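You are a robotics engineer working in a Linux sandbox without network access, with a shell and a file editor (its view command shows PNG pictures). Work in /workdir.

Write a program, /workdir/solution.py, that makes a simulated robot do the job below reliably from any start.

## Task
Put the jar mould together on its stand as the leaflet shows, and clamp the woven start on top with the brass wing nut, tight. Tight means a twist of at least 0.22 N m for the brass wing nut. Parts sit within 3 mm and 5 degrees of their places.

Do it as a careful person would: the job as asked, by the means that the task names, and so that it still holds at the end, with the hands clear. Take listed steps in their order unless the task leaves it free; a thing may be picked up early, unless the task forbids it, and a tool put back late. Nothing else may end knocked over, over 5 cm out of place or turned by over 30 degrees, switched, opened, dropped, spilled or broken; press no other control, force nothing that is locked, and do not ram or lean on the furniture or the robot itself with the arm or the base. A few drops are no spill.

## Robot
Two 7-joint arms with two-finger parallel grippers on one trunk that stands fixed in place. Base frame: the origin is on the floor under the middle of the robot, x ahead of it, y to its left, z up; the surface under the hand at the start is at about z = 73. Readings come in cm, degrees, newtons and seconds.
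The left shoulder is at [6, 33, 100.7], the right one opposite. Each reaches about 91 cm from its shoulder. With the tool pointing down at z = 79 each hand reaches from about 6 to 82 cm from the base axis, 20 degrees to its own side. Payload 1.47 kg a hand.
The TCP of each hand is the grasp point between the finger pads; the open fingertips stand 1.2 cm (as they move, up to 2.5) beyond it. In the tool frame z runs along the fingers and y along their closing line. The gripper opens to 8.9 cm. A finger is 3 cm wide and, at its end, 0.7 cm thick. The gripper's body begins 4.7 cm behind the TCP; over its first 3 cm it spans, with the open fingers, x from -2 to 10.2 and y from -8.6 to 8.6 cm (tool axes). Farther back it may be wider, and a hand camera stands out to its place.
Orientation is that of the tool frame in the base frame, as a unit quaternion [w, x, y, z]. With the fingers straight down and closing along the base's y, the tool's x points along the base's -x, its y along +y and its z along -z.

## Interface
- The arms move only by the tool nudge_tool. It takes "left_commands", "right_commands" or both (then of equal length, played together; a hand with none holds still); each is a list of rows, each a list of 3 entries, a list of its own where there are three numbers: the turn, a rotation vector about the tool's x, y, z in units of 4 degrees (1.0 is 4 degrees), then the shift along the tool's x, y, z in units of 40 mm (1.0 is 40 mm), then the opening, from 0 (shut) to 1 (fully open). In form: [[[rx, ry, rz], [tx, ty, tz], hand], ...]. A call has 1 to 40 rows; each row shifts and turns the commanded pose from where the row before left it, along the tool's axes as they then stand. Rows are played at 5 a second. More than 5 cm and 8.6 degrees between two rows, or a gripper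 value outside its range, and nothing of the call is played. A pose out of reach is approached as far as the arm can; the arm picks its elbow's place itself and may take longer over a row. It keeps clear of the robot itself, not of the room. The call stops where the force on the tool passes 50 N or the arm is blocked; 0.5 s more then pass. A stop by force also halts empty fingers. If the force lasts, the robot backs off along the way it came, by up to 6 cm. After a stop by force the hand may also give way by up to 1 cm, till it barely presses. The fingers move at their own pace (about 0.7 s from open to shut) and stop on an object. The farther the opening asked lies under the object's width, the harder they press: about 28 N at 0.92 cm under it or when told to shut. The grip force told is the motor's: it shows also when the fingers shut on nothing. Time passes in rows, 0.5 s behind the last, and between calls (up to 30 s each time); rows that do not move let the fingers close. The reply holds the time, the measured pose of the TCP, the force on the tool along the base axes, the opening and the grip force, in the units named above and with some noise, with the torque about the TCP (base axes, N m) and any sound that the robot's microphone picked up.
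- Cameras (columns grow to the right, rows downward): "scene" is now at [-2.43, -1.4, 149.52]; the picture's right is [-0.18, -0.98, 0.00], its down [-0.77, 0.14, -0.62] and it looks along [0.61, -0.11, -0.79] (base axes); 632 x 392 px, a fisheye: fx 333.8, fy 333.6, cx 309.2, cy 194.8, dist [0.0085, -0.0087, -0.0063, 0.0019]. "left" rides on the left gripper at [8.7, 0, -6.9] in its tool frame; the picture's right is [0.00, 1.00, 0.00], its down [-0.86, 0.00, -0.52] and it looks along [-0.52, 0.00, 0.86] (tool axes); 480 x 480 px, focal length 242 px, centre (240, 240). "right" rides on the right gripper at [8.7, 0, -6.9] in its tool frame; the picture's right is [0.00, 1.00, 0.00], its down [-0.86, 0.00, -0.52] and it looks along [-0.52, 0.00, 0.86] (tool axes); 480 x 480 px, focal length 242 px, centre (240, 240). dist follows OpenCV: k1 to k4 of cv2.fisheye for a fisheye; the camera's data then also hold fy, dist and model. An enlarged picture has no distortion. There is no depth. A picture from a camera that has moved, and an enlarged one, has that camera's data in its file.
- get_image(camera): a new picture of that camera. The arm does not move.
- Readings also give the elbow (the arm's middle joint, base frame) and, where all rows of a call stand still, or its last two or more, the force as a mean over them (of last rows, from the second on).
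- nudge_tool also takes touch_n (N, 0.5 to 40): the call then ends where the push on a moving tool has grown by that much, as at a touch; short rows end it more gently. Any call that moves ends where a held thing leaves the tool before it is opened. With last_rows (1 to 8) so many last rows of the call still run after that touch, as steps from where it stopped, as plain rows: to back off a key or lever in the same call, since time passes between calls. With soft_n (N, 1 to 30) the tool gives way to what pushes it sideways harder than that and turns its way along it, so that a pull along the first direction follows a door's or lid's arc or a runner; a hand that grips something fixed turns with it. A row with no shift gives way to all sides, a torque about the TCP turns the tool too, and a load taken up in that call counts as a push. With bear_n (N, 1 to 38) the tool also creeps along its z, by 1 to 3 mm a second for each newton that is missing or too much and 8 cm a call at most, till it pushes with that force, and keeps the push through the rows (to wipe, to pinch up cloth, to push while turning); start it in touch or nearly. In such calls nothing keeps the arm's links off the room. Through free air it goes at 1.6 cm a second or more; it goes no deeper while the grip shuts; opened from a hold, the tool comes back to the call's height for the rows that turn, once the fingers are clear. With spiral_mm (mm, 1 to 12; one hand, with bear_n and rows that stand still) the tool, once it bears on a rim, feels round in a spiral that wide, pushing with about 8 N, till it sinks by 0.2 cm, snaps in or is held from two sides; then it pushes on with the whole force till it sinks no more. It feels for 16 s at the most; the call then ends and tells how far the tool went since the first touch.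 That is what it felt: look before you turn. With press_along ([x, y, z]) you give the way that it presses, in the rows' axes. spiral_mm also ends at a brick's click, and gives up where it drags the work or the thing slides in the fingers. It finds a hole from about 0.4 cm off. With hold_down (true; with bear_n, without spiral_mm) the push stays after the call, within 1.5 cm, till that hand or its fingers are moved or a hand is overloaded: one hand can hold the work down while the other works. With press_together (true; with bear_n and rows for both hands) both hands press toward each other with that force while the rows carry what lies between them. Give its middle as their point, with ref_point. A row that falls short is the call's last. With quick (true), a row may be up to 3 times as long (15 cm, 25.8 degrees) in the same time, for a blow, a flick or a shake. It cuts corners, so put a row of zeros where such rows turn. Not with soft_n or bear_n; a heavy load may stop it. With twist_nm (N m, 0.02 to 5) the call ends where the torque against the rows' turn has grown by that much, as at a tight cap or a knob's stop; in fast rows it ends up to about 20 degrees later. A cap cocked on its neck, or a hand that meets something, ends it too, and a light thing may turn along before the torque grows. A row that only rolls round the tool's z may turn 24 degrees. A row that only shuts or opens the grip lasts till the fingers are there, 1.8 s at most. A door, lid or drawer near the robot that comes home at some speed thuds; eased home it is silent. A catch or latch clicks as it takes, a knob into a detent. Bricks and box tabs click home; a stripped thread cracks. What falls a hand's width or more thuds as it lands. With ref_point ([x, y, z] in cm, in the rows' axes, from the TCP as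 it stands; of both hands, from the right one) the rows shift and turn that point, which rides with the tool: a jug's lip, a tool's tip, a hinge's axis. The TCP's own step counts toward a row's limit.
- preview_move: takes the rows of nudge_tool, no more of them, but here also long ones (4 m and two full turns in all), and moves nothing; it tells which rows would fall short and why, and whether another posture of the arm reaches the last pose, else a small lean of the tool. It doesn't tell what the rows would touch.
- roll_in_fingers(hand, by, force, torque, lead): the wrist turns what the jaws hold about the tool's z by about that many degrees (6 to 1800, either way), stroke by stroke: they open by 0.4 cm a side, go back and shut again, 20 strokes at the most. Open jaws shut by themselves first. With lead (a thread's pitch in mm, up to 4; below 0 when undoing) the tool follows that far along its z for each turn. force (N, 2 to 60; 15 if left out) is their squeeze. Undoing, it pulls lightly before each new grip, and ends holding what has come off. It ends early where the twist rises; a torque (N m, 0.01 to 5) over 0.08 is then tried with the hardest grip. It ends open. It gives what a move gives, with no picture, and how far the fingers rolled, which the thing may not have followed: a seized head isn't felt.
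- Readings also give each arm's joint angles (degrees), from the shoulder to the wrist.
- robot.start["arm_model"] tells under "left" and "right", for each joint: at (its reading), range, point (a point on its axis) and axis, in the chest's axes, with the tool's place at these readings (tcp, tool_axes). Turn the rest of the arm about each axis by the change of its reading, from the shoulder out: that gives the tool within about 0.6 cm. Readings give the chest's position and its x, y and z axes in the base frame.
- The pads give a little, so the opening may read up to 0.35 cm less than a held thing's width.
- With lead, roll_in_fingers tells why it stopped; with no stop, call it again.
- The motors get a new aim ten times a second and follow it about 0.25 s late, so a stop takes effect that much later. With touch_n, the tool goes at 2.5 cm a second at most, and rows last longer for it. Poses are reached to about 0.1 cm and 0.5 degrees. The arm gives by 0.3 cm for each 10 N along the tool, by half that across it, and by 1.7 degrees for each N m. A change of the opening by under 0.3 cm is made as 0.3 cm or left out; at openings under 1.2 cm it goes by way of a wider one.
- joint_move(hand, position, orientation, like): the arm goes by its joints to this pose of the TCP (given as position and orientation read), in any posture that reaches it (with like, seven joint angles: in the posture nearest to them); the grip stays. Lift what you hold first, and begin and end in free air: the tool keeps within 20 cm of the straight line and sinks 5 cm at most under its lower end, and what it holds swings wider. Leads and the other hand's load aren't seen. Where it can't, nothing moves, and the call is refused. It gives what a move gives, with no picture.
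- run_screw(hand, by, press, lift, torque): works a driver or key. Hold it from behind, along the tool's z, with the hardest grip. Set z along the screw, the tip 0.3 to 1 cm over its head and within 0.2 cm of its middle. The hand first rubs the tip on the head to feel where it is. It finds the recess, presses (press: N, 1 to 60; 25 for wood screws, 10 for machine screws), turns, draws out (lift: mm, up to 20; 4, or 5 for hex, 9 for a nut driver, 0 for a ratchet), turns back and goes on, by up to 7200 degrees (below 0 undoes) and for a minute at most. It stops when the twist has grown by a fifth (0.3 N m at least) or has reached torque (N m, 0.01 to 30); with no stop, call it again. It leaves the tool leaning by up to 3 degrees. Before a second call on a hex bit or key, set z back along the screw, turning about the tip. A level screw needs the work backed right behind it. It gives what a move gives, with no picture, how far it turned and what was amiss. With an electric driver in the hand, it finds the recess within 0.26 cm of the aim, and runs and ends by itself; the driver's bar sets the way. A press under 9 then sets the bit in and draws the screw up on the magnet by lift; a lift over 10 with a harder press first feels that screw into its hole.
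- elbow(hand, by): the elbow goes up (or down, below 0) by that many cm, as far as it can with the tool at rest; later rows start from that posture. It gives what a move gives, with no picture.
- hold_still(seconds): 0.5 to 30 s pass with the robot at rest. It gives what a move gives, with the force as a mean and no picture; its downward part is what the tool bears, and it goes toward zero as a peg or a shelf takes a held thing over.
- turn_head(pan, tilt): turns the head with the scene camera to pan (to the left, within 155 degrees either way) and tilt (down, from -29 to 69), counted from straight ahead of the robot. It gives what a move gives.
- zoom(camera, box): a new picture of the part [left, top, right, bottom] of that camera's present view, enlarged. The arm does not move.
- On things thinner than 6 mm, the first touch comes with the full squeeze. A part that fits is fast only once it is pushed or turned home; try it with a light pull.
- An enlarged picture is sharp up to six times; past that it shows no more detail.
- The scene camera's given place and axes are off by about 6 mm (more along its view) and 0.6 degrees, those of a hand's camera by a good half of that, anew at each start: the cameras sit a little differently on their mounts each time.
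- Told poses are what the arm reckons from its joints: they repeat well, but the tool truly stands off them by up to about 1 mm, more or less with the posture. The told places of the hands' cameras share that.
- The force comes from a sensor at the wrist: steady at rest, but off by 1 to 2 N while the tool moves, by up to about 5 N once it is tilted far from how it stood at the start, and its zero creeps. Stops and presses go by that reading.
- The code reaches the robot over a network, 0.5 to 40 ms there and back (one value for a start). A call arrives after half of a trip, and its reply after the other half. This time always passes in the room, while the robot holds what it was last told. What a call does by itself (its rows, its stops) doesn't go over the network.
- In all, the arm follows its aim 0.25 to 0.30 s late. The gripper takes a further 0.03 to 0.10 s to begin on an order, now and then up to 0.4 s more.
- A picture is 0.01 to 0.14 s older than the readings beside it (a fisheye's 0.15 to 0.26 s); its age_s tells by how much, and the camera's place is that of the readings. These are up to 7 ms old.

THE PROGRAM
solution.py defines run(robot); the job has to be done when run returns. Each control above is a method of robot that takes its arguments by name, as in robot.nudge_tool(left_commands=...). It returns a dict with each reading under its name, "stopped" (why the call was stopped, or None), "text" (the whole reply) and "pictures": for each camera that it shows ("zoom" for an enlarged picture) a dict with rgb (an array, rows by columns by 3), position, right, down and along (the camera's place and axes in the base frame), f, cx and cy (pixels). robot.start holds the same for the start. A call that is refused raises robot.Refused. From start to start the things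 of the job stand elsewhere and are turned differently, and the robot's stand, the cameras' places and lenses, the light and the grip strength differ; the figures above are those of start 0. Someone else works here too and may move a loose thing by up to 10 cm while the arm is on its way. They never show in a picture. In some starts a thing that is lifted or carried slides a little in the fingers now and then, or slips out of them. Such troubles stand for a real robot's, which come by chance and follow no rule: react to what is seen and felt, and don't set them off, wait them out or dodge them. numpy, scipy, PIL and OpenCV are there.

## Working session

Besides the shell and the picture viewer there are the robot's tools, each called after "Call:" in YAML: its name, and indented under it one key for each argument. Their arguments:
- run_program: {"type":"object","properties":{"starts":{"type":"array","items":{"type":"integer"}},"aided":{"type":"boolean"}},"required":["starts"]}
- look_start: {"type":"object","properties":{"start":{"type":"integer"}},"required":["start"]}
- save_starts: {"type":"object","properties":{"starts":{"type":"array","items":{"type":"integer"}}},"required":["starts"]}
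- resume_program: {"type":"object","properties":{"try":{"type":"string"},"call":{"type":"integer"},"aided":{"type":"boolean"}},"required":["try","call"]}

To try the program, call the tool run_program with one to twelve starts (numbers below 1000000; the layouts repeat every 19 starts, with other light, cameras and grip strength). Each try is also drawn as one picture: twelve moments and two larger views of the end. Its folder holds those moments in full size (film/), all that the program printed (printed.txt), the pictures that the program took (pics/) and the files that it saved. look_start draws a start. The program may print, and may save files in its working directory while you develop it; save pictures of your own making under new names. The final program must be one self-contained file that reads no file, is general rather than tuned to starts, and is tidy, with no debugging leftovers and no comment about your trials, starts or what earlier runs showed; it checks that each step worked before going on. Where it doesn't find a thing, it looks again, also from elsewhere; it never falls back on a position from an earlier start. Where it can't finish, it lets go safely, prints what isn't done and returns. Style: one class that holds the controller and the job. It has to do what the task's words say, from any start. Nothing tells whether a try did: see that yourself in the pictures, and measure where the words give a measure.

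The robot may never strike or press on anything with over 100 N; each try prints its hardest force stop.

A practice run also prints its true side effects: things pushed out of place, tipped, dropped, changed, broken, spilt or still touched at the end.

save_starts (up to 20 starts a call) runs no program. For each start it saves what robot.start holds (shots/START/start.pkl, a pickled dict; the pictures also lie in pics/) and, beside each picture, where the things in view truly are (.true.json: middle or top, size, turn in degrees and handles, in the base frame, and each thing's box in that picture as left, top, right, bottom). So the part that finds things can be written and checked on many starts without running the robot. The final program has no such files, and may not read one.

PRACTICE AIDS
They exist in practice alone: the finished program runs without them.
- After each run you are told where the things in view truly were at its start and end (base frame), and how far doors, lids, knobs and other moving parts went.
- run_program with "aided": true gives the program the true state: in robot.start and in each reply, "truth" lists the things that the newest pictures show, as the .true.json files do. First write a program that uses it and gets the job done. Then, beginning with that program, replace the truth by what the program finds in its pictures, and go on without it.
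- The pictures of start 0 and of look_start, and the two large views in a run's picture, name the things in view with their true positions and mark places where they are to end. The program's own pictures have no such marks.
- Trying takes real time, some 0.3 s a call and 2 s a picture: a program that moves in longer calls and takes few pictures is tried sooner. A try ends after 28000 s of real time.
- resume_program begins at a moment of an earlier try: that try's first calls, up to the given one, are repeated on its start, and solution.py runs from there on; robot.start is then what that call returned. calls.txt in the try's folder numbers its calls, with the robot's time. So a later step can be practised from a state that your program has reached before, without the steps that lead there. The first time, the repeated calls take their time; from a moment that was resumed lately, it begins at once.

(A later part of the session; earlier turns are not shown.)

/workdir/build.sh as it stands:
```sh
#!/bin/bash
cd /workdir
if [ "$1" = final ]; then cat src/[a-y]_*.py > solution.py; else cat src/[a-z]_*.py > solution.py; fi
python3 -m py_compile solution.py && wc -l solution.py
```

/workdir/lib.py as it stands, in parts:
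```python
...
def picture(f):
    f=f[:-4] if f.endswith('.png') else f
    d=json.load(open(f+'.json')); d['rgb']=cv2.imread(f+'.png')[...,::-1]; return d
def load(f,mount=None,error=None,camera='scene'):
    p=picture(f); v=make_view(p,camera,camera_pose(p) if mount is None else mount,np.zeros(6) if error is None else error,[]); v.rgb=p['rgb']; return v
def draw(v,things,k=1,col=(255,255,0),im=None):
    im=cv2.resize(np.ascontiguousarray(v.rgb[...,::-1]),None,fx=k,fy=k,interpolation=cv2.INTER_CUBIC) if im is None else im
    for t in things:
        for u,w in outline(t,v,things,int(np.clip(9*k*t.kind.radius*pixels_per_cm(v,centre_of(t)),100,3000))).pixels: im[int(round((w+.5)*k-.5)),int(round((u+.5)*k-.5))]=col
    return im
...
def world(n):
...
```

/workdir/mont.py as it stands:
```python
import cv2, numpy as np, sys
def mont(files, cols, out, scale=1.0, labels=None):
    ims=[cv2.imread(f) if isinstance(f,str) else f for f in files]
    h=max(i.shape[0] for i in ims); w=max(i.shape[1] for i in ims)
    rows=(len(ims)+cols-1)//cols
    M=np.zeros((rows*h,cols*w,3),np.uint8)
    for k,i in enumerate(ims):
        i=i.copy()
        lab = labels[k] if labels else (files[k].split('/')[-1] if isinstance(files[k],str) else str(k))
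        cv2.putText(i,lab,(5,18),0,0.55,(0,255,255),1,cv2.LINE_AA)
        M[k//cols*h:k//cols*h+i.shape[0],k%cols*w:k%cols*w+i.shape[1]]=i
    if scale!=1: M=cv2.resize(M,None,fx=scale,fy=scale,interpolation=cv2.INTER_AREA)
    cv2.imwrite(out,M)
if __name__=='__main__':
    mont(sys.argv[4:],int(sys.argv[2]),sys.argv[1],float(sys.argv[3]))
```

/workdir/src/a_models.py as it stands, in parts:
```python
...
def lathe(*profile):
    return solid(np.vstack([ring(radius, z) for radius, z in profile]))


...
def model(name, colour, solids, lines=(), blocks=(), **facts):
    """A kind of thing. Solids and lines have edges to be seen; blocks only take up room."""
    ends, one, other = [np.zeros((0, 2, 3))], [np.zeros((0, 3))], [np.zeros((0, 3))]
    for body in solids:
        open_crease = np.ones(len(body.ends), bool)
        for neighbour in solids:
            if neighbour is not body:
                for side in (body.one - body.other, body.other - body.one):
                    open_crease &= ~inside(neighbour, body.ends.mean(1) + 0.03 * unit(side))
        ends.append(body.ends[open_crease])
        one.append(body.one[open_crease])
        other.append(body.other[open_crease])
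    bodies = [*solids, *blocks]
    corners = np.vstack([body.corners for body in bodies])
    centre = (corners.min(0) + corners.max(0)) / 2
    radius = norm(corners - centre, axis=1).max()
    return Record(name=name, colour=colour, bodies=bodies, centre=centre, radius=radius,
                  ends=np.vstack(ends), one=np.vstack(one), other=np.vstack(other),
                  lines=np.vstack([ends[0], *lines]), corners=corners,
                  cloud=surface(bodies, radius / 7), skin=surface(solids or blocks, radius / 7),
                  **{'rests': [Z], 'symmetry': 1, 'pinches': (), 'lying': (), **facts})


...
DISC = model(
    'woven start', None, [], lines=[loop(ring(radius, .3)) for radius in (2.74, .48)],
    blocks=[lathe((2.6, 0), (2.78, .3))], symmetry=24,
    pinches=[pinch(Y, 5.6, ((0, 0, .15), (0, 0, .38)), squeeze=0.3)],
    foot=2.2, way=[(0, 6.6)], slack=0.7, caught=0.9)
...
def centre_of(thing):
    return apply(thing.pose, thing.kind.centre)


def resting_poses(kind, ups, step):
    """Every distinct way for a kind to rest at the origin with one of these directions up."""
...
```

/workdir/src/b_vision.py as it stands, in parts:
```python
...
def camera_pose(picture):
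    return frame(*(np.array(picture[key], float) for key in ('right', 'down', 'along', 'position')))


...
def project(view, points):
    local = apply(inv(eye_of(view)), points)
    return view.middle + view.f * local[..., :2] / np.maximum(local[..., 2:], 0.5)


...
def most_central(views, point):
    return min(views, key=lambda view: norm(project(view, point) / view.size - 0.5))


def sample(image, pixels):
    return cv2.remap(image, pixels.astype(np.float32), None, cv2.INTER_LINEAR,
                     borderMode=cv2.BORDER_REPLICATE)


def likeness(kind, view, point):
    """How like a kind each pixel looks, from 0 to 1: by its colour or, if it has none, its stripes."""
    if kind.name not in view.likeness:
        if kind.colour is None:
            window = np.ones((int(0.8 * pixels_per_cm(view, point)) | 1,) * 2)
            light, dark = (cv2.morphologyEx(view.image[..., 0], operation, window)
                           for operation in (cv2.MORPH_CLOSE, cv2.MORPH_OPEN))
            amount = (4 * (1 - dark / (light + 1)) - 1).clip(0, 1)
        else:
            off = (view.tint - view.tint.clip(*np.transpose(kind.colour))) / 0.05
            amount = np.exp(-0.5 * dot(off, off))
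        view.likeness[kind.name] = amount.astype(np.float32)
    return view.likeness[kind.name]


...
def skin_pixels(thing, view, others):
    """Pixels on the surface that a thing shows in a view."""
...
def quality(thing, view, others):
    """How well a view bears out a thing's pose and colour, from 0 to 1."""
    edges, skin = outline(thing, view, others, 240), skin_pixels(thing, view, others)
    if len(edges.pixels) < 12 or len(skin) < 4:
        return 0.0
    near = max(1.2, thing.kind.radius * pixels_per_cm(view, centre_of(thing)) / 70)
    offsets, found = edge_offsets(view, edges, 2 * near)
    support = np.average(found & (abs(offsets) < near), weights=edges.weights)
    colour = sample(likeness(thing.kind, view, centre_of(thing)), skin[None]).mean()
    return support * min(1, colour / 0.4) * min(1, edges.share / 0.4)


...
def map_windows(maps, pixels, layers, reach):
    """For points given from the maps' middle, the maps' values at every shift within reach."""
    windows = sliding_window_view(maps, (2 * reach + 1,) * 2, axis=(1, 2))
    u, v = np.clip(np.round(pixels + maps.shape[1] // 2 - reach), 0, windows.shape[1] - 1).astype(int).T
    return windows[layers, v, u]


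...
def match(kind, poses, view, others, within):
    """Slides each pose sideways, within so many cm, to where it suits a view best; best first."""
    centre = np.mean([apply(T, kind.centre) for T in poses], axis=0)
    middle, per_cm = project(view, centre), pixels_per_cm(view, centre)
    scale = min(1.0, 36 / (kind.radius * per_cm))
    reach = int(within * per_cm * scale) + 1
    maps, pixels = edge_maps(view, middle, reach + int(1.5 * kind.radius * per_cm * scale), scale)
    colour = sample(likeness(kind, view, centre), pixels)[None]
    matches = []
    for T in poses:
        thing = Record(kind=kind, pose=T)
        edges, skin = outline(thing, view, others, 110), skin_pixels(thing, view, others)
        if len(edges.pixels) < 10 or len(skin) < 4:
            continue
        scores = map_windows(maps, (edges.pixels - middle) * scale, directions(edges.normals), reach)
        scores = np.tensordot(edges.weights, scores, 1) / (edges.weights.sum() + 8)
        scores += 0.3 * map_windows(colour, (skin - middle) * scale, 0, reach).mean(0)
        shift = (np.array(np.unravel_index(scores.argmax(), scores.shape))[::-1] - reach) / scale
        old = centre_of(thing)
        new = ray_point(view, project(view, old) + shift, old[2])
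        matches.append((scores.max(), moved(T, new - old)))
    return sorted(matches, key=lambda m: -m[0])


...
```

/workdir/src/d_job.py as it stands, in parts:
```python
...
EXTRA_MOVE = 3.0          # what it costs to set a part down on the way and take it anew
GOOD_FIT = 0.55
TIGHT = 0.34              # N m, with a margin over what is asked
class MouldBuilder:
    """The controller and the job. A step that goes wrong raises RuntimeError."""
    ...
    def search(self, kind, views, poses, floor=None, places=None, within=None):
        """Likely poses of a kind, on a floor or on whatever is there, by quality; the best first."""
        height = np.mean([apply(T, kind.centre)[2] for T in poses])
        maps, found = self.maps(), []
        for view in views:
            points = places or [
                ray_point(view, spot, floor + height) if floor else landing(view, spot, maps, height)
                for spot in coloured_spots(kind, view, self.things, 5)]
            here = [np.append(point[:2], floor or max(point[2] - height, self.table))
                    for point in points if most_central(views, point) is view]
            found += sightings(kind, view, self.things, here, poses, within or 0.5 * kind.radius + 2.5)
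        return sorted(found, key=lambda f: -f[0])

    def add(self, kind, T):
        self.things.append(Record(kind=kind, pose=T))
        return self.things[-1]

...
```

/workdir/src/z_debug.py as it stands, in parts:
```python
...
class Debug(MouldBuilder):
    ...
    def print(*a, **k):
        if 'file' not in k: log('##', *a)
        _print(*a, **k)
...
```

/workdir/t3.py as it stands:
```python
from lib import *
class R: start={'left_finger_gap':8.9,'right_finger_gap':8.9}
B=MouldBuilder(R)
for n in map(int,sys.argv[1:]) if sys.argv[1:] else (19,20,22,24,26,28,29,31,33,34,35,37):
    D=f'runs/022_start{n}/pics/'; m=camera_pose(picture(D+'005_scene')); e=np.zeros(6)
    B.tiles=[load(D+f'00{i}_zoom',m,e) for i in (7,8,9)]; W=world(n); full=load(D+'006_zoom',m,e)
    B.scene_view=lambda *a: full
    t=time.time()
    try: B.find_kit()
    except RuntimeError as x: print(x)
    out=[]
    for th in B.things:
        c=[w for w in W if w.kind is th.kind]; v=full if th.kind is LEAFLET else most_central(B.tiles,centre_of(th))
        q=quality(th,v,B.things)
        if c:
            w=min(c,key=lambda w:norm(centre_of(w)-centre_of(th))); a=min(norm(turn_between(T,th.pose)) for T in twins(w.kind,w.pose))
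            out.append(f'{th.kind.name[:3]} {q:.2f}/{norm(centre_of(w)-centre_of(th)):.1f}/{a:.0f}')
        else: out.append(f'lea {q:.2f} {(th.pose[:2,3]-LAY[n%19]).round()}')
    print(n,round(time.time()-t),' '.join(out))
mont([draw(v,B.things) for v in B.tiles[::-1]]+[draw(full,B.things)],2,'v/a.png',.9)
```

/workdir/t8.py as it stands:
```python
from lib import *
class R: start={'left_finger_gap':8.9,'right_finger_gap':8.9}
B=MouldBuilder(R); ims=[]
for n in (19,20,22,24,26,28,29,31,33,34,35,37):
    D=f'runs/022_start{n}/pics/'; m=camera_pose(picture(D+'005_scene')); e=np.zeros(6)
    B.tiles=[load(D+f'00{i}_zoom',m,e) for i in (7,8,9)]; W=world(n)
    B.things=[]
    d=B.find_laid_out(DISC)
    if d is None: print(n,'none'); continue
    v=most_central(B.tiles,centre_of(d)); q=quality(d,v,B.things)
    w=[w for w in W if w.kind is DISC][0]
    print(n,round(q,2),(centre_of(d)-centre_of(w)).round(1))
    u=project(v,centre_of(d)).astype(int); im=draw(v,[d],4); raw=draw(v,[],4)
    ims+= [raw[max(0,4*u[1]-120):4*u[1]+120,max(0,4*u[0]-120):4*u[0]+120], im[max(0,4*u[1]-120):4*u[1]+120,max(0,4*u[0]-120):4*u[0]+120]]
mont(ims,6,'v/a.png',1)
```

View /workdir/v/a.png

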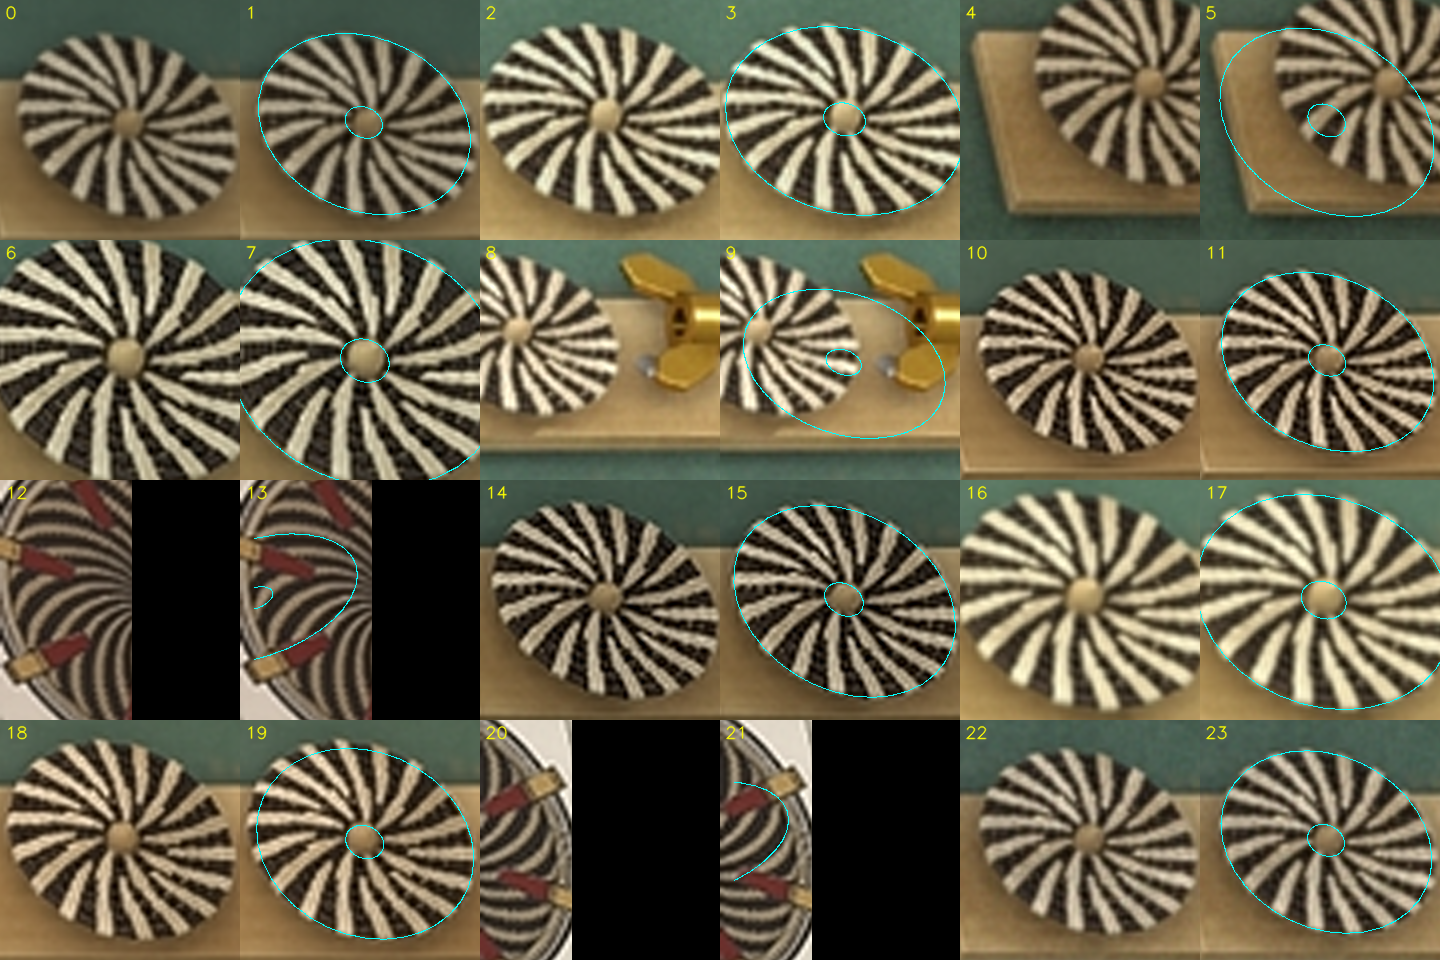

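```bash
cd /workdir && export OMP_NUM_THREADS=1 OPENBLAS_NUM_THREADS=1 && python3 - <<'E'
import re
def sub(f,a,b):
    s=open(f).read(); assert s.count(a)==1,(f,a,s.count(a)); open(f,'w').write(s.replace(a,b))
sub('src/a_models.py',"**{'rests': [Z], 'symmetry': 1, 'pinches': (), 'lying': (), **facts})","**{'rests': [Z], 'lying': (), 'symmetry': 1, 'fill': 0.4, **facts})")
sub('src/a_models.py',"blocks=[lathe((2.6, 0), (2.78, .3))], symmetry=24,","blocks=[lathe((2.6, 0), (2.78, .3))], symmetry=24, fill=0.85,")
sub('src/b_vision.py',"min(1, colour / 0.4)","min(1, colour / thing.kind.fill)")
sub('src/b_vision.py',"scores += 0.3 * map_windows(colour, (skin - middle) * scale, 0, reach).mean(0)","scores += 2 * kind.fill ** 2 * map_windows(colour, (skin - middle) * scale, 0, reach).mean(0)")
sub('src/d_job.py',"for point in points if most_central(views, point) is view]","""for point in points if most_central(views, point) is view
                    and not (self.stand and norm(point - centre_of(self.stand)) > WORK_RADIUS)]""")
sub('src/d_job.py',"GOOD_FIT = 0.55","WORK_RADIUS = 58          # how far from the stand a part is looked for\nGOOD_FIT = 0.55")
E
sed -i 's/B.things=\[\]/B.things=[]; B.stand=W[0]/' t8.py; python3 t8.py; python3 t3.py
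```

```text
19 0.58 [-0.3 -0.9  0.1]
20 0.74 [ 0.3  0.  -0.1]
22 0.56 [ 0.1 -0.8  0.1]
24 0.81 [-1.6 -0.5  0.5]
26 none
28 0.74 [-0.8  2.   0.1]
29 0.79 [ 0.1 -0.2  0.1]
31 0.79 [-1.2  1.3  0.2]
33 0.65 [0.1 0.3 0. ]
34 0.72 [ 0.7 -1.1 -0.1]
35 none
37 0.58 [-1.1  1.   0.4]
19 13 sta 0.99/1.1/1 nar 0.95/1.1/3 nar 0.97/1.1/1 nar 0.96/1.1/1 rac 0.96/1.1/1 wid 0.94/1.5/1 wid 0.88/1.8/3 wid 0.74/2.1/8 rac 0.96/1.4/1 lea 0.90 [24.  9.] cor 0.93/1.3/2 hoo 0.94/1.3/1 wov 0.58/0.9/4 boa 0.88/1.1/2
20 10 sta 1.00/1.2/1 nar 0.99/0.6/1 nar 0.99/0.7/2 nar 0.92/0.4/2 rac 0.94/0.7/2 wid 0.98/1.0/1 wid 0.92/1.0/1 wid 0.90/1.1/0 rac 0.93/1.5/1 lea 0.91 [29. -9.] cor 0.94/0.9/0 hoo 0.95/1.2/1 wov 0.74/0.3/2 boa 0.85/1.3/2
22 11 sta 0.99/0.9/1 nar 0.91/1.7/4 nar 0.97/1.2/1 nar 0.96/1.1/1 rac 0.98/1.1/3 wid 0.88/1.2/1 wid 0.86/1.2/3 wid 0.83/1.6/4 rac 0.95/1.0/2 lea 0.98 [ 26. -15.] cor 0.91/1.1/1 hoo 0.96/1.0/5 wov 0.56/0.8/5 boa 0.91/1.0/1
24 11 sta 1.00/1.7/1 nar 1.00/1.6/1 nar 0.94/1.4/2 nar 0.94/1.5/1 rac 0.97/1.7/1 wid 0.96/2.2/1 wid 0.90/2.1/1 wid 0.80/2.1/3 rac 0.95/2.2/1 lea 0.88 [25. -4.] cor 0.94/2.1/1 hoo 0.95/1.7/2 wov 0.80/1.7/4 boa 0.98/1.8/2
26 11 sta 0.99/2.3/1 nar 0.98/2.5/1 nar 0.96/2.4/1 nar 0.93/2.4/1 rac 0.95/2.5/1 wid 0.96/2.5/1 wid 0.91/2.5/1 wid 0.87/2.2/2 rac 0.99/2.4/1 lea 0.86 [28. -8.] cor 0.96/2.9/2 hoo 0.97/2.2/1 wov 0.45/2.6/3 boa 0.93/2.1/2
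28 12 sta 0.99/1.7/1 nar 0.97/2.0/1 nar 0.98/1.9/1 nar 0.95/1.9/1 rac 0.94/1.9/2 wid 0.89/1.7/3 wid 0.88/1.7/1 wid 0.81/1.9/4 rac 0.97/1.8/1 lea 0.82 [30.  1.] cor 0.97/1.4/1 hoo 0.96/1.5/5 wov 0.74/2.1/2 boa 0.90/1.9/1
29 12 sta 0.99/0.6/0 nar 0.96/0.3/0 nar 0.98/0.3/1 nar 0.95/0.3/1 rac 0.96/0.4/2 wid 0.92/0.8/1 wid 0.89/0.6/3 wid 0.78/0.6/3 rac 0.98/0.5/2 lea 0.84 [24. -2.] cor 0.96/1.1/1 hoo 0.96/0.3/1 wov 0.79/0.3/3 boa 0.99/0.4/0
31 13 sta 0.99/1.2/1 nar 0.98/1.5/1 nar 0.97/1.6/1 nar 0.94/1.5/1 rac 0.98/1.6/1 wid 0.91/1.1/1 wid 0.82/1.2/2 wid 0.77/1.4/4 rac 0.99/1.2/3 lea 0.92 [26.  9.] cor 0.94/1.3/3 hoo 0.95/1.0/2 wov 0.79/1.8/1 boa 0.96/1.3/2
33 11 sta 0.99/0.3/1 nar 0.98/0.6/3 nar 0.98/0.6/1 nar 0.92/0.4/1 rac 0.74/0.5/2 wid 0.92/0.5/1 wid 0.87/0.5/3 wid 0.83/0.3/1 rac 0.94/0.8/2 lea 0.94 [27. 11.] cor 0.94/0.4/1 hoo 0.96/0.8/2 wov 0.65/0.4/6 boa 0.93/1.1/2
34 13 sta 1.00/1.3/1 nar 0.98/1.2/1 nar 0.97/1.3/1 nar 0.93/1.3/1 rac 0.97/1.1/3 wid 0.95/1.2/1 wid 0.84/1.3/1 wid 0.80/1.4/3 rac 0.96/1.1/2 lea 0.99 [28. -1.] cor 0.96/1.7/1 hoo 0.92/1.0/1 wov 0.72/1.3/6 boa 0.96/1.2/4
35 10 sta 0.99/0.5/1 nar 0.99/0.6/0 nar 0.61/32.6/16 rac 0.46/19.6/31 wid 0.93/0.9/1 wid 0.90/0.6/1 wid 0.54/0.4/156 rac 0.93/0.7/1 lea 0.78 [28.  7.] cor 0.93/0.7/3 hoo 0.95/0.7/1
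37 13 sta 0.99/1.0/0 nar 0.98/1.0/1 nar 0.98/1.0/2 nar 0.98/1.0/1 rac 0.96/1.1/1 wid 0.93/1.2/1 wid 0.88/1.2/2 wid 0.81/1.7/6 rac 0.93/1.1/2 lea 0.80 [ 28. -11.] cor 0.94/1.4/1 hoo 0.93/0.9/0 wov 0.58/1.5/4 boa 0.91/0.9/0
```

```bash
cd /workdir && export OMP_NUM_THREADS=1 OPENBLAS_NUM_THREADS=1 && python3 t3.py 35
```

```text
35 12 sta 0.99/0.5/1 nar 0.99/0.6/0 nar 0.61/32.6/16 rac 0.46/19.6/31 wid 0.93/0.9/1 wid 0.90/0.6/1 wid 0.54/0.4/156 rac 0.93/0.7/1 lea 0.78 [28.  7.] cor 0.93/0.7/3 hoo 0.95/0.7/1
```

View /workdir/v/a.png

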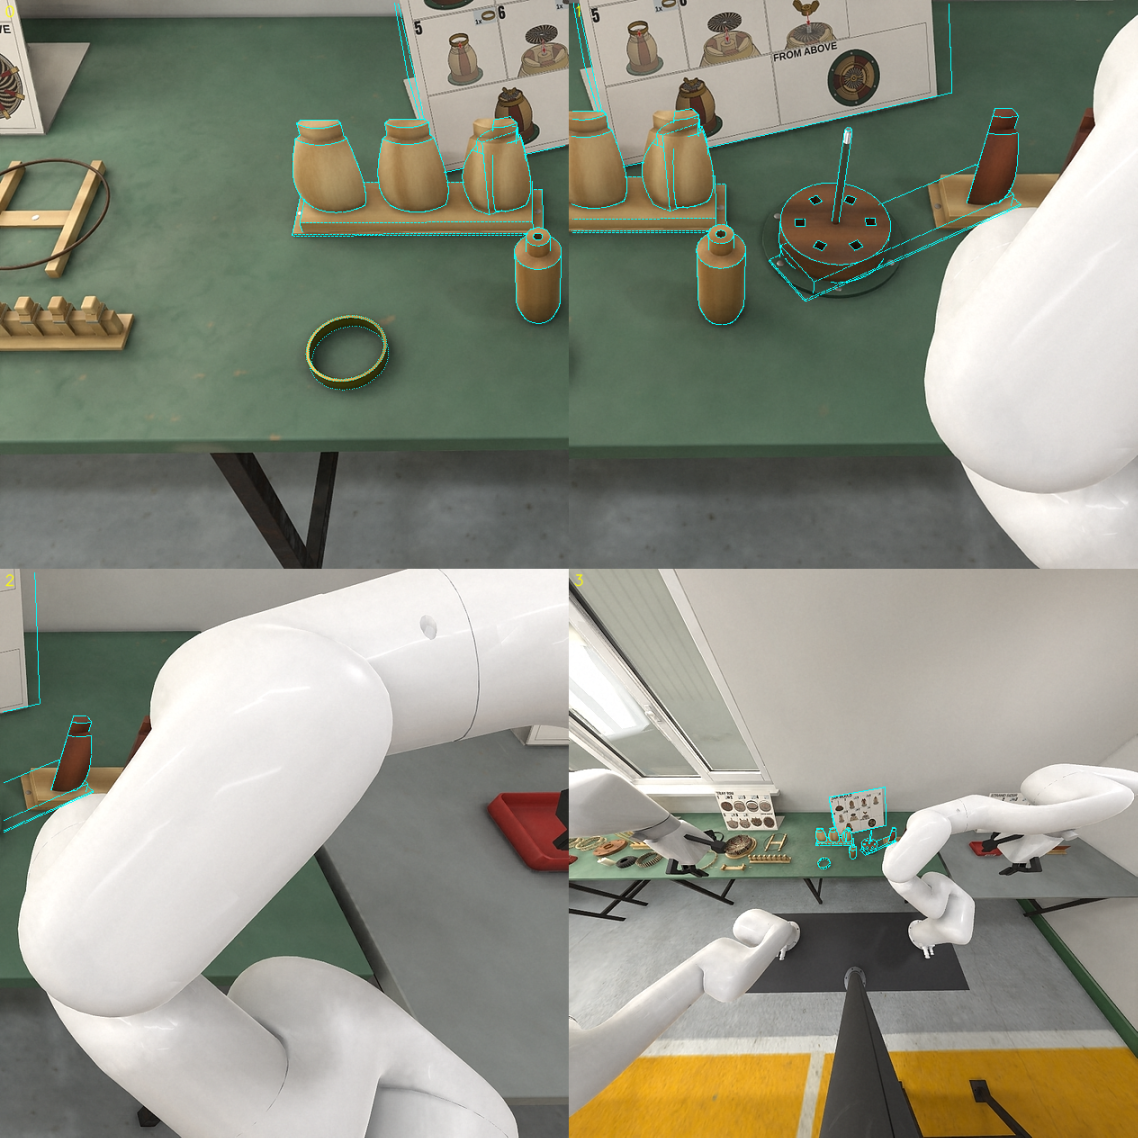

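```bash
cd /workdir && export OMP_NUM_THREADS=1 OPENBLAS_NUM_THREADS=1 && cat > t8.py <<'E'
from lib import *
class R: start={'left_finger_gap':8.9,'right_finger_gap':8.9}
B=MouldBuilder(R); ims=[]
for n in (19,20,22,24,26,28,29,31,33,34,37):
    D=f'runs/022_start{n}/pics/'; m=camera_pose(picture(D+'005_scene')); e=np.zeros(6)
    B.tiles=[load(D+f'00{i}_zoom',m,e) for i in (7,8,9)]; W=world(n)
    B.things=[]; B.stand=W[0]
    f=B.search(DISC,B.tiles,resting_poses(DISC,[Z],15),75.2); d=B.add(DISC,f[0][1])
    v=most_central(B.tiles,centre_of(d)); q=quality(d,v,B.things)
    w=[w for w in W if w.kind is DISC][0]
    L=likeness(DISC,v,centre_of(d))
    print(n,round(q,2),(centre_of(d)-centre_of(w)).round(1), sample(L,skin_pixels(d,v,[])[None]).mean().round(2),[round(x[0],2) for x in f])
    u=project(v,centre_of(d)).astype(int); im=draw(v,[d],3); raw=cv2.cvtColor(cv2.resize((L*255).astype(np.uint8),None,fx=3,fy=3),8)
    ims+= [x[max(0,3*u[1]-120):3*u[1]+120,max(0,3*u[0]-120):3*u[0]+120] for x in (raw,im)]
mont(ims,6,'v/a.png',1)
E
python3 t8.py
```

```text
19 0.58 [-0.3 -0.9  0.1] 0.57 [np.float64(0.58), np.float64(0.58), np.float64(0.57), np.float64(0.55), np.float64(0.51), np.float64(0.06), np.float64(0.04), np.float64(0.02), np.float64(0.02)]
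20 0.74 [ 0.3  0.  -0.1] 0.77 [np.float64(0.74), np.float64(0.7), np.float64(0.69), np.float64(0.69), np.float64(0.68), np.float64(0.01)]
22 0.56 [ 0.1 -0.8  0.1] 0.58 [np.float64(0.56), np.float64(0.55), np.float64(0.54), np.float64(0.52), np.float64(0.52), np.float64(0.02), np.float64(0.02), np.float64(0.01)]
24 0.81 [-1.6 -0.5  0.5] 0.76 [np.float64(0.81), np.float64(0.79), np.float64(0.79), np.float64(0.78), np.float64(0.74), np.float64(0.08), np.float64(0.01)]
26 0.45 [-0.9  2.4  0.1] 0.44 [np.float64(0.45), np.float64(0.45), np.float64(0.45), np.float64(0.43), np.float64(0.42)]
28 0.74 [-0.8  2.   0.1] 0.71 [np.float64(0.74), np.float64(0.74), np.float64(0.73), np.float64(0.73), np.float64(0.73)]
29 0.79 [ 0.1 -0.2  0.1] 0.82 [np.float64(0.79), np.float64(0.79), np.float64(0.75), np.float64(0.72), np.float64(0.71), np.float64(0.18), np.float64(0.17), np.float64(0.16), np.float64(0.09), np.float64(0.04)]
31 0.79 [-1.2  1.3  0.2] 0.76 [np.float64(0.79), np.float64(0.79), np.float64(0.79), np.float64(0.78), np.float64(0.78), np.float64(0.16), np.float64(0.06)]
33 0.65 [0.1 0.3 0. ] 0.66 [np.float64(0.65), np.float64(0.61), np.float64(0.61), np.float64(0.59), np.float64(0.59), np.float64(0.07), np.float64(0.04), np.float64(0.0)]
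34 0.72 [ 0.7 -1.1 -0.1] 0.8 [np.float64(0.75), np.float64(0.75), np.float64(0.72), np.float64(0.72), np.float64(0.72), np.float64(0.05), np.float64(0.05), np.float64(0.01)]
37 0.58 [-1.1  1.   0.4] 0.56 [np.float64(0.58), np.float64(0.57), np.float64(0.56), np.float64(0.56), np.float64(0.56), np.float64(0.02), np.float64(0.02)]
```

View /workdir/v/a.png

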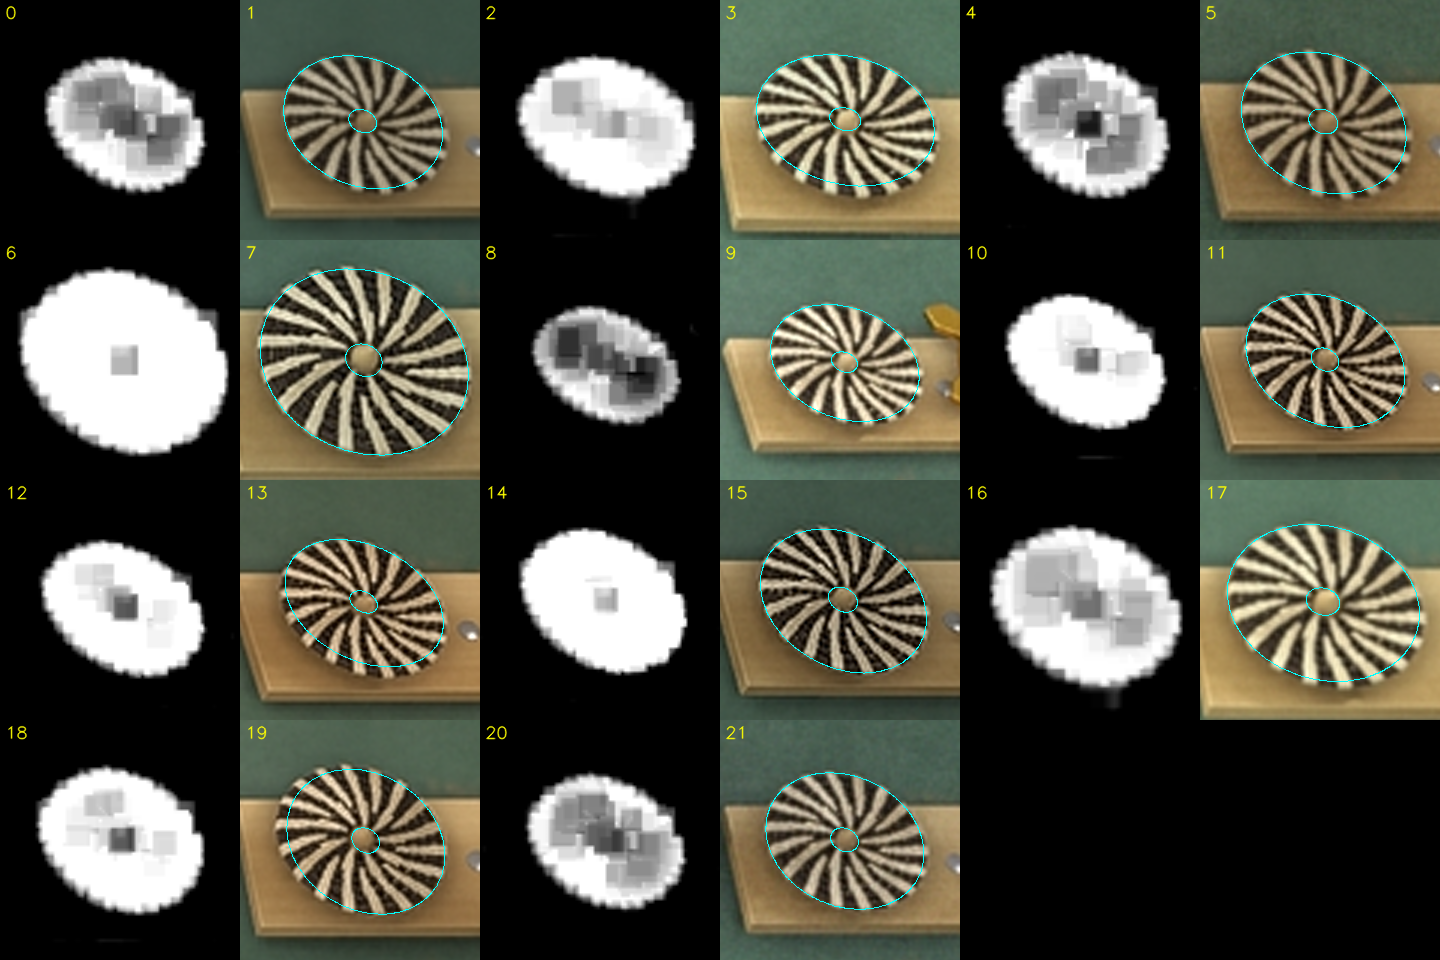

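```bash
cd /workdir && export OMP_NUM_THREADS=1 OPENBLAS_NUM_THREADS=1 && cat > sub.py <<'E'
def sub(f,a,b,n=1):
    f={'a':'src/a_models.py','b':'src/b_vision.py','c':'src/c_arm.py','d':'src/d_job.py','z':'src/z_debug.py'}.get(f,f)
    s=open(f).read(); assert s.count(a)==n,(f,a,s.count(a)); open(f,'w').write(s.replace(a,b))
def between(f,a,b,new):
    f={'a':'src/a_models.py','b':'src/b_vision.py','c':'src/c_arm.py','d':'src/d_job.py','z':'src/z_debug.py'}.get(f,f)
    s=open(f).read(); assert s.count(a)==1,(f,a,s.count(a)); i=s.index(a); j=s.index(b,i+1) if b else len(s)
    open(f,'w').write(s[:i]+new+s[j:])
E
python3 - <<'E'
from sub import *
sub('b',"amount = (4 * (1 - dark / (light + 1)) - 1).clip(0, 1)","amount = (7.5 - 10 * dark / (light + 1)).clip(0, 1)")
E
python3 t8.py | cut -c1-40; ./build.sh
```

```text
19 0.81 [-0.4 -0.8  0.3] 0.79 [np.float6
20 0.8 [-0.2  0.1  0.3] 0.77 [np.float64
22 0.76 [-0.3 -0.7  0.5] 0.8 [np.float64
24 0.87 [-1.6 -0.5  0.5] 0.82 [np.float6
26 0.71 [-0.9  2.4  0.1] 0.69 [np.float6
28 0.84 [-0.8  2.   0.2] 0.79 [np.float6
29 0.83 [-0.2  0.   0.3] 0.83 [np.float6
31 0.88 [-1.2  1.3  0.2] 0.84 [np.float6
33 0.75 [-0.3  0.4  0.4] 0.78 [np.float6
34 0.82 [ 0.4 -0.7  0.6] 0.85 [np.float6
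37 0.8 [-1.1  1.   0.4] 0.77 [np.float64
1645 solution.py
```

Call:
run_program:
  starts: [15,9,1]
  aided: true

```text
start 15: the program ran to its end; ended at 1458 s after 719 calls; force stops 0; side effects: none; picture: runs/026_start15/film.png
truly, at the start (base frame, cm): wide mould stave middle [53.5, 29.0, 80.3], turned -180.0 degrees; narrow key stave middle [53.5, -24.0, 80.3], turned -180.0 degrees; wide mould stave middle [53.5, 19.5, 80.3], turned -180.0 degrees; narrow key stave middle [53.5, -33.5, 80.3], turned 180.0 degrees; wide mould stave middle [53.5, 10.0, 80.3], turned -180.0 degrees; narrow key stave middle [53.5, -43.0, 80.3], turned 180.0 degrees; round mould core middle [35.3, 13.5, 78.9], turned -97.0 degrees; brass neck hoop middle [68.3, 27.6, 73.8], turned 119.0 degrees; woven jar start middle [38.0, -27.0, 75.4], turned 90.0 degrees; brass wing nut middle [38.0, -35.5, 75.0], turned -90.0 degrees; split rim peg middle [37.0, 51.6, 76.4], turned 0.0 degrees; split rim peg middle [37.0, 55.0, 76.4], turned 0.0 degrees
truly, at the end (base frame, cm): wide mould stave middle [45.3, -4.8, 81.7], turned 150.0 degrees; narrow key stave middle [49.0, -2.7, 81.6], turned 90.0 degrees; wide mould stave middle [52.8, -4.8, 81.6], turned 31.0 degrees; narrow key stave middle [52.8, -9.2, 81.6], turned -30.0 degrees; wide mould stave middle [49.0, -11.3, 81.6], turned -91.0 degrees; narrow key stave middle [45.2, -9.2, 81.7], turned -150.0 degrees; round mould core middle [48.9, -6.9, 82.3], turned 36.0 degrees; brass neck hoop middle [49.1, -7.0, 87.2], turned -103.0 degrees; woven jar start middle [49.0, -6.9, 88.4], turned 31.0 degrees; brass wing nut middle [49.0, -7.0, 89.8], turned 119.0 degrees; split rim peg middle [37.0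, 51.6, 76.4], turned 0.0 degrees; split rim peg middle [37.0, 55.0, 76.4], turned 0.0 degrees; split rim peg middle [37.0, 58.4, 76.4], turned 0.0 degrees; split rim peg middle [37.0, 61.8, 76.4], turned 0.0 degrees; split rim peg middle [37.0, 65.2, 76.4], turned 0.0 degrees; split rim peg middle [37.0, 68.6, 76.4], turned 0.0 degrees
Trouble: the wing nut does not come tight.
Trouble: the wing nut does not take the thread.
Trouble: the wing nut does not take the thread.
The mould is together and the wing nut is tight.

start 9: the program ran to its end; ended at 1765 s after 864 calls; force stops 0; side effects: none; picture: runs/026_start9/film.png
truly, at the start (base frame, cm): wide mould stave middle [58.5, 19.0, 80.3], turned -180.0 degrees; narrow key stave middle [58.5, -34.0, 80.3], turned -180.0 degrees; wide mould stave middle [58.5, 9.5, 80.3], turned -180.0 degrees; narrow key stave middle [58.5, -43.5, 80.3], turned 180.0 degrees; wide mould stave middle [58.5, 0.0, 80.3], turned -180.0 degrees; narrow key stave middle [58.5, -53.0, 80.3], turned 180.0 degrees; round mould core middle [36.1, 6.7, 78.9], turned 92.0 degrees; brass neck hoop middle [45.6, 18.1, 73.8], turned -116.0 degrees; woven jar start middle [43.0, -37.0, 75.4], turned 90.0 degrees; brass wing nut middle [42.3, -44.6, 74.7], turned -79.0 degrees; split rim peg middle [42.0, 41.6, 76.4], turned 0.0 degrees
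truly, at the end (base frame, cm): wide mould stave middle [58.5, 19.0, 80.3], turned -180.0 degrees; narrow key stave middle [58.5, -34.0, 80.3], turned -180.0 degrees; wide mould stave middle [50.9, 10.2, 74.8], turned 8.0 degrees; narrow key stave middle [58.5, -43.5, 80.3], turned 180.0 degrees; wide mould stave middle [54.0, -21.3, 81.6], turned -90.0 degrees; narrow key stave middle [58.5, -53.0, 80.3], turned 180.0 degrees; round mould core middle [36.1, 6.7, 78.9], turned 92.0 degrees; brass neck hoop middle [45.6, 18.1, 73.8], turned -116.0 degrees; woven jar start middle [43.0, -37.0, 75.4], turned 90.0 degrees; brass wing nut middle [42.3, -44.6, 74.7], turned -79.0 degrees; split rim peg middle [42.0, 48.4, 76.4], turned 0.0 degrees; split rim peg middle [42.0, 51.8, 76.4], turned 0.0 degrees; split rim peg middle [42.0, 45.0, 76.4], turned 0.0 degrees; split rim peg middle [42.0, 55.2, 76.4], turned 0.0 degrees; split rim peg middle [42.0, 41.6, 76.4], turned 0.0 degrees; split rim peg middle [42.0, 58.6, 76.4], turned 0.0 degrees
Trouble: the wing nut is nowhere to be seen.
Trouble: the wing nut is nowhere to be seen.
Trouble: the wing nut is nowhere to be seen.
Trouble: the wing nut is nowhere to be seen.
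Trouble: the wing nut is nowhere to be seen.
Trouble: the wing nut is nowhere to be seen.
Trouble: the wing nut is nowhere to be seen.
Trouble: the wide stave slipped out of the fingers.
Trouble: no hand can take the wide stave where it belongs.
Trouble: no hand can take the wide stave where it belongs.
Trouble: no hand can take the wide stave where it belongs.
Trouble: no hand can take the wide stave where it belongs.
Not done: wide stave, wide stave, narrow stave, narrow stave, narrow stave, core, hoop, woven start, wing nut

start 1: the program ran to its end; ended at 3392 s after 1698 calls; force stops 0; side effects: none; picture: runs/026_start1/film.png
truly, at the start (base frame, cm): wide mould stave middle [73.4, 29.0, 80.3], turned -180.0 degrees; narrow key stave middle [73.5, -24.0, 80.3], turned -180.0 degrees; wide mould stave middle [73.4, 19.5, 80.3], turned -180.0 degrees; narrow key stave middle [73.5, -33.5, 80.3], turned -180.0 degrees; wide mould stave middle [73.4, 10.0, 80.3], turned -180.0 degrees; narrow key stave middle [73.5, -43.0, 80.3], turned -180.0 degrees; round mould core middle [62.0, 19.6, 78.9], turned 177.0 degrees; brass neck hoop middle [53.3, 5.3, 73.8], turned -111.0 degrees; woven jar start middle [58.0, -27.0, 75.4], turned 90.0 degrees; brass wing nut middle [58.0, -35.5, 75.0], turned -90.0 degrees
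truly, at the end (base frame, cm): wide mould stave middle [65.3, -4.8, 81.7], turned 151.0 degrees; narrow key stave middle [69.0, -2.6, 81.7], turned 90.0 degrees; wide mould stave middle [72.8, -4.8, 81.7], turned 30.0 degrees; narrow key stave middle [72.7, -9.1, 81.6], turned -30.0 degrees; wide mould stave middle [69.0, -11.3, 81.7], turned -90.0 degrees; narrow key stave middle [65.2, -9.1, 81.7], turned -150.0 degrees; round mould core middle [69.1, -7.0, 82.3], turned 162.0 degrees; brass neck hoop middle [69.1, -6.9, 87.2], turned -142.0 degrees; woven jar start middle [58.0, -27.0, 75.4], turned 90.0 degrees; brass wing nut middle [58.0, -35.5, 75.0], turned -90.0 degrees; leaflet middle [96.2, -14.9, 86.3], turned -106.0 degrees
Trouble: the wing nut is nowhere to be seen.
Trouble: the wing nut is nowhere to be seen.
Trouble: the wing nut is nowhere to be seen.
Trouble: the wing nut is nowhere to be seen.
Trouble: the wing nut is nowhere to be seen.
Trouble: the wing nut is nowhere to be seen.
Trouble: the wing nut is nowhere to be seen.
Trouble: the wing nut is nowhere to be seen.
Trouble: the wing nut is nowhere to be seen.
Trouble: the narrow stave slipped out of the fingers.
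Trouble: the narrow stave does not go into its place.
Trouble: no hand can take the wide stave where it belongs.
Not done: wide stave, woven start, wing nut
```

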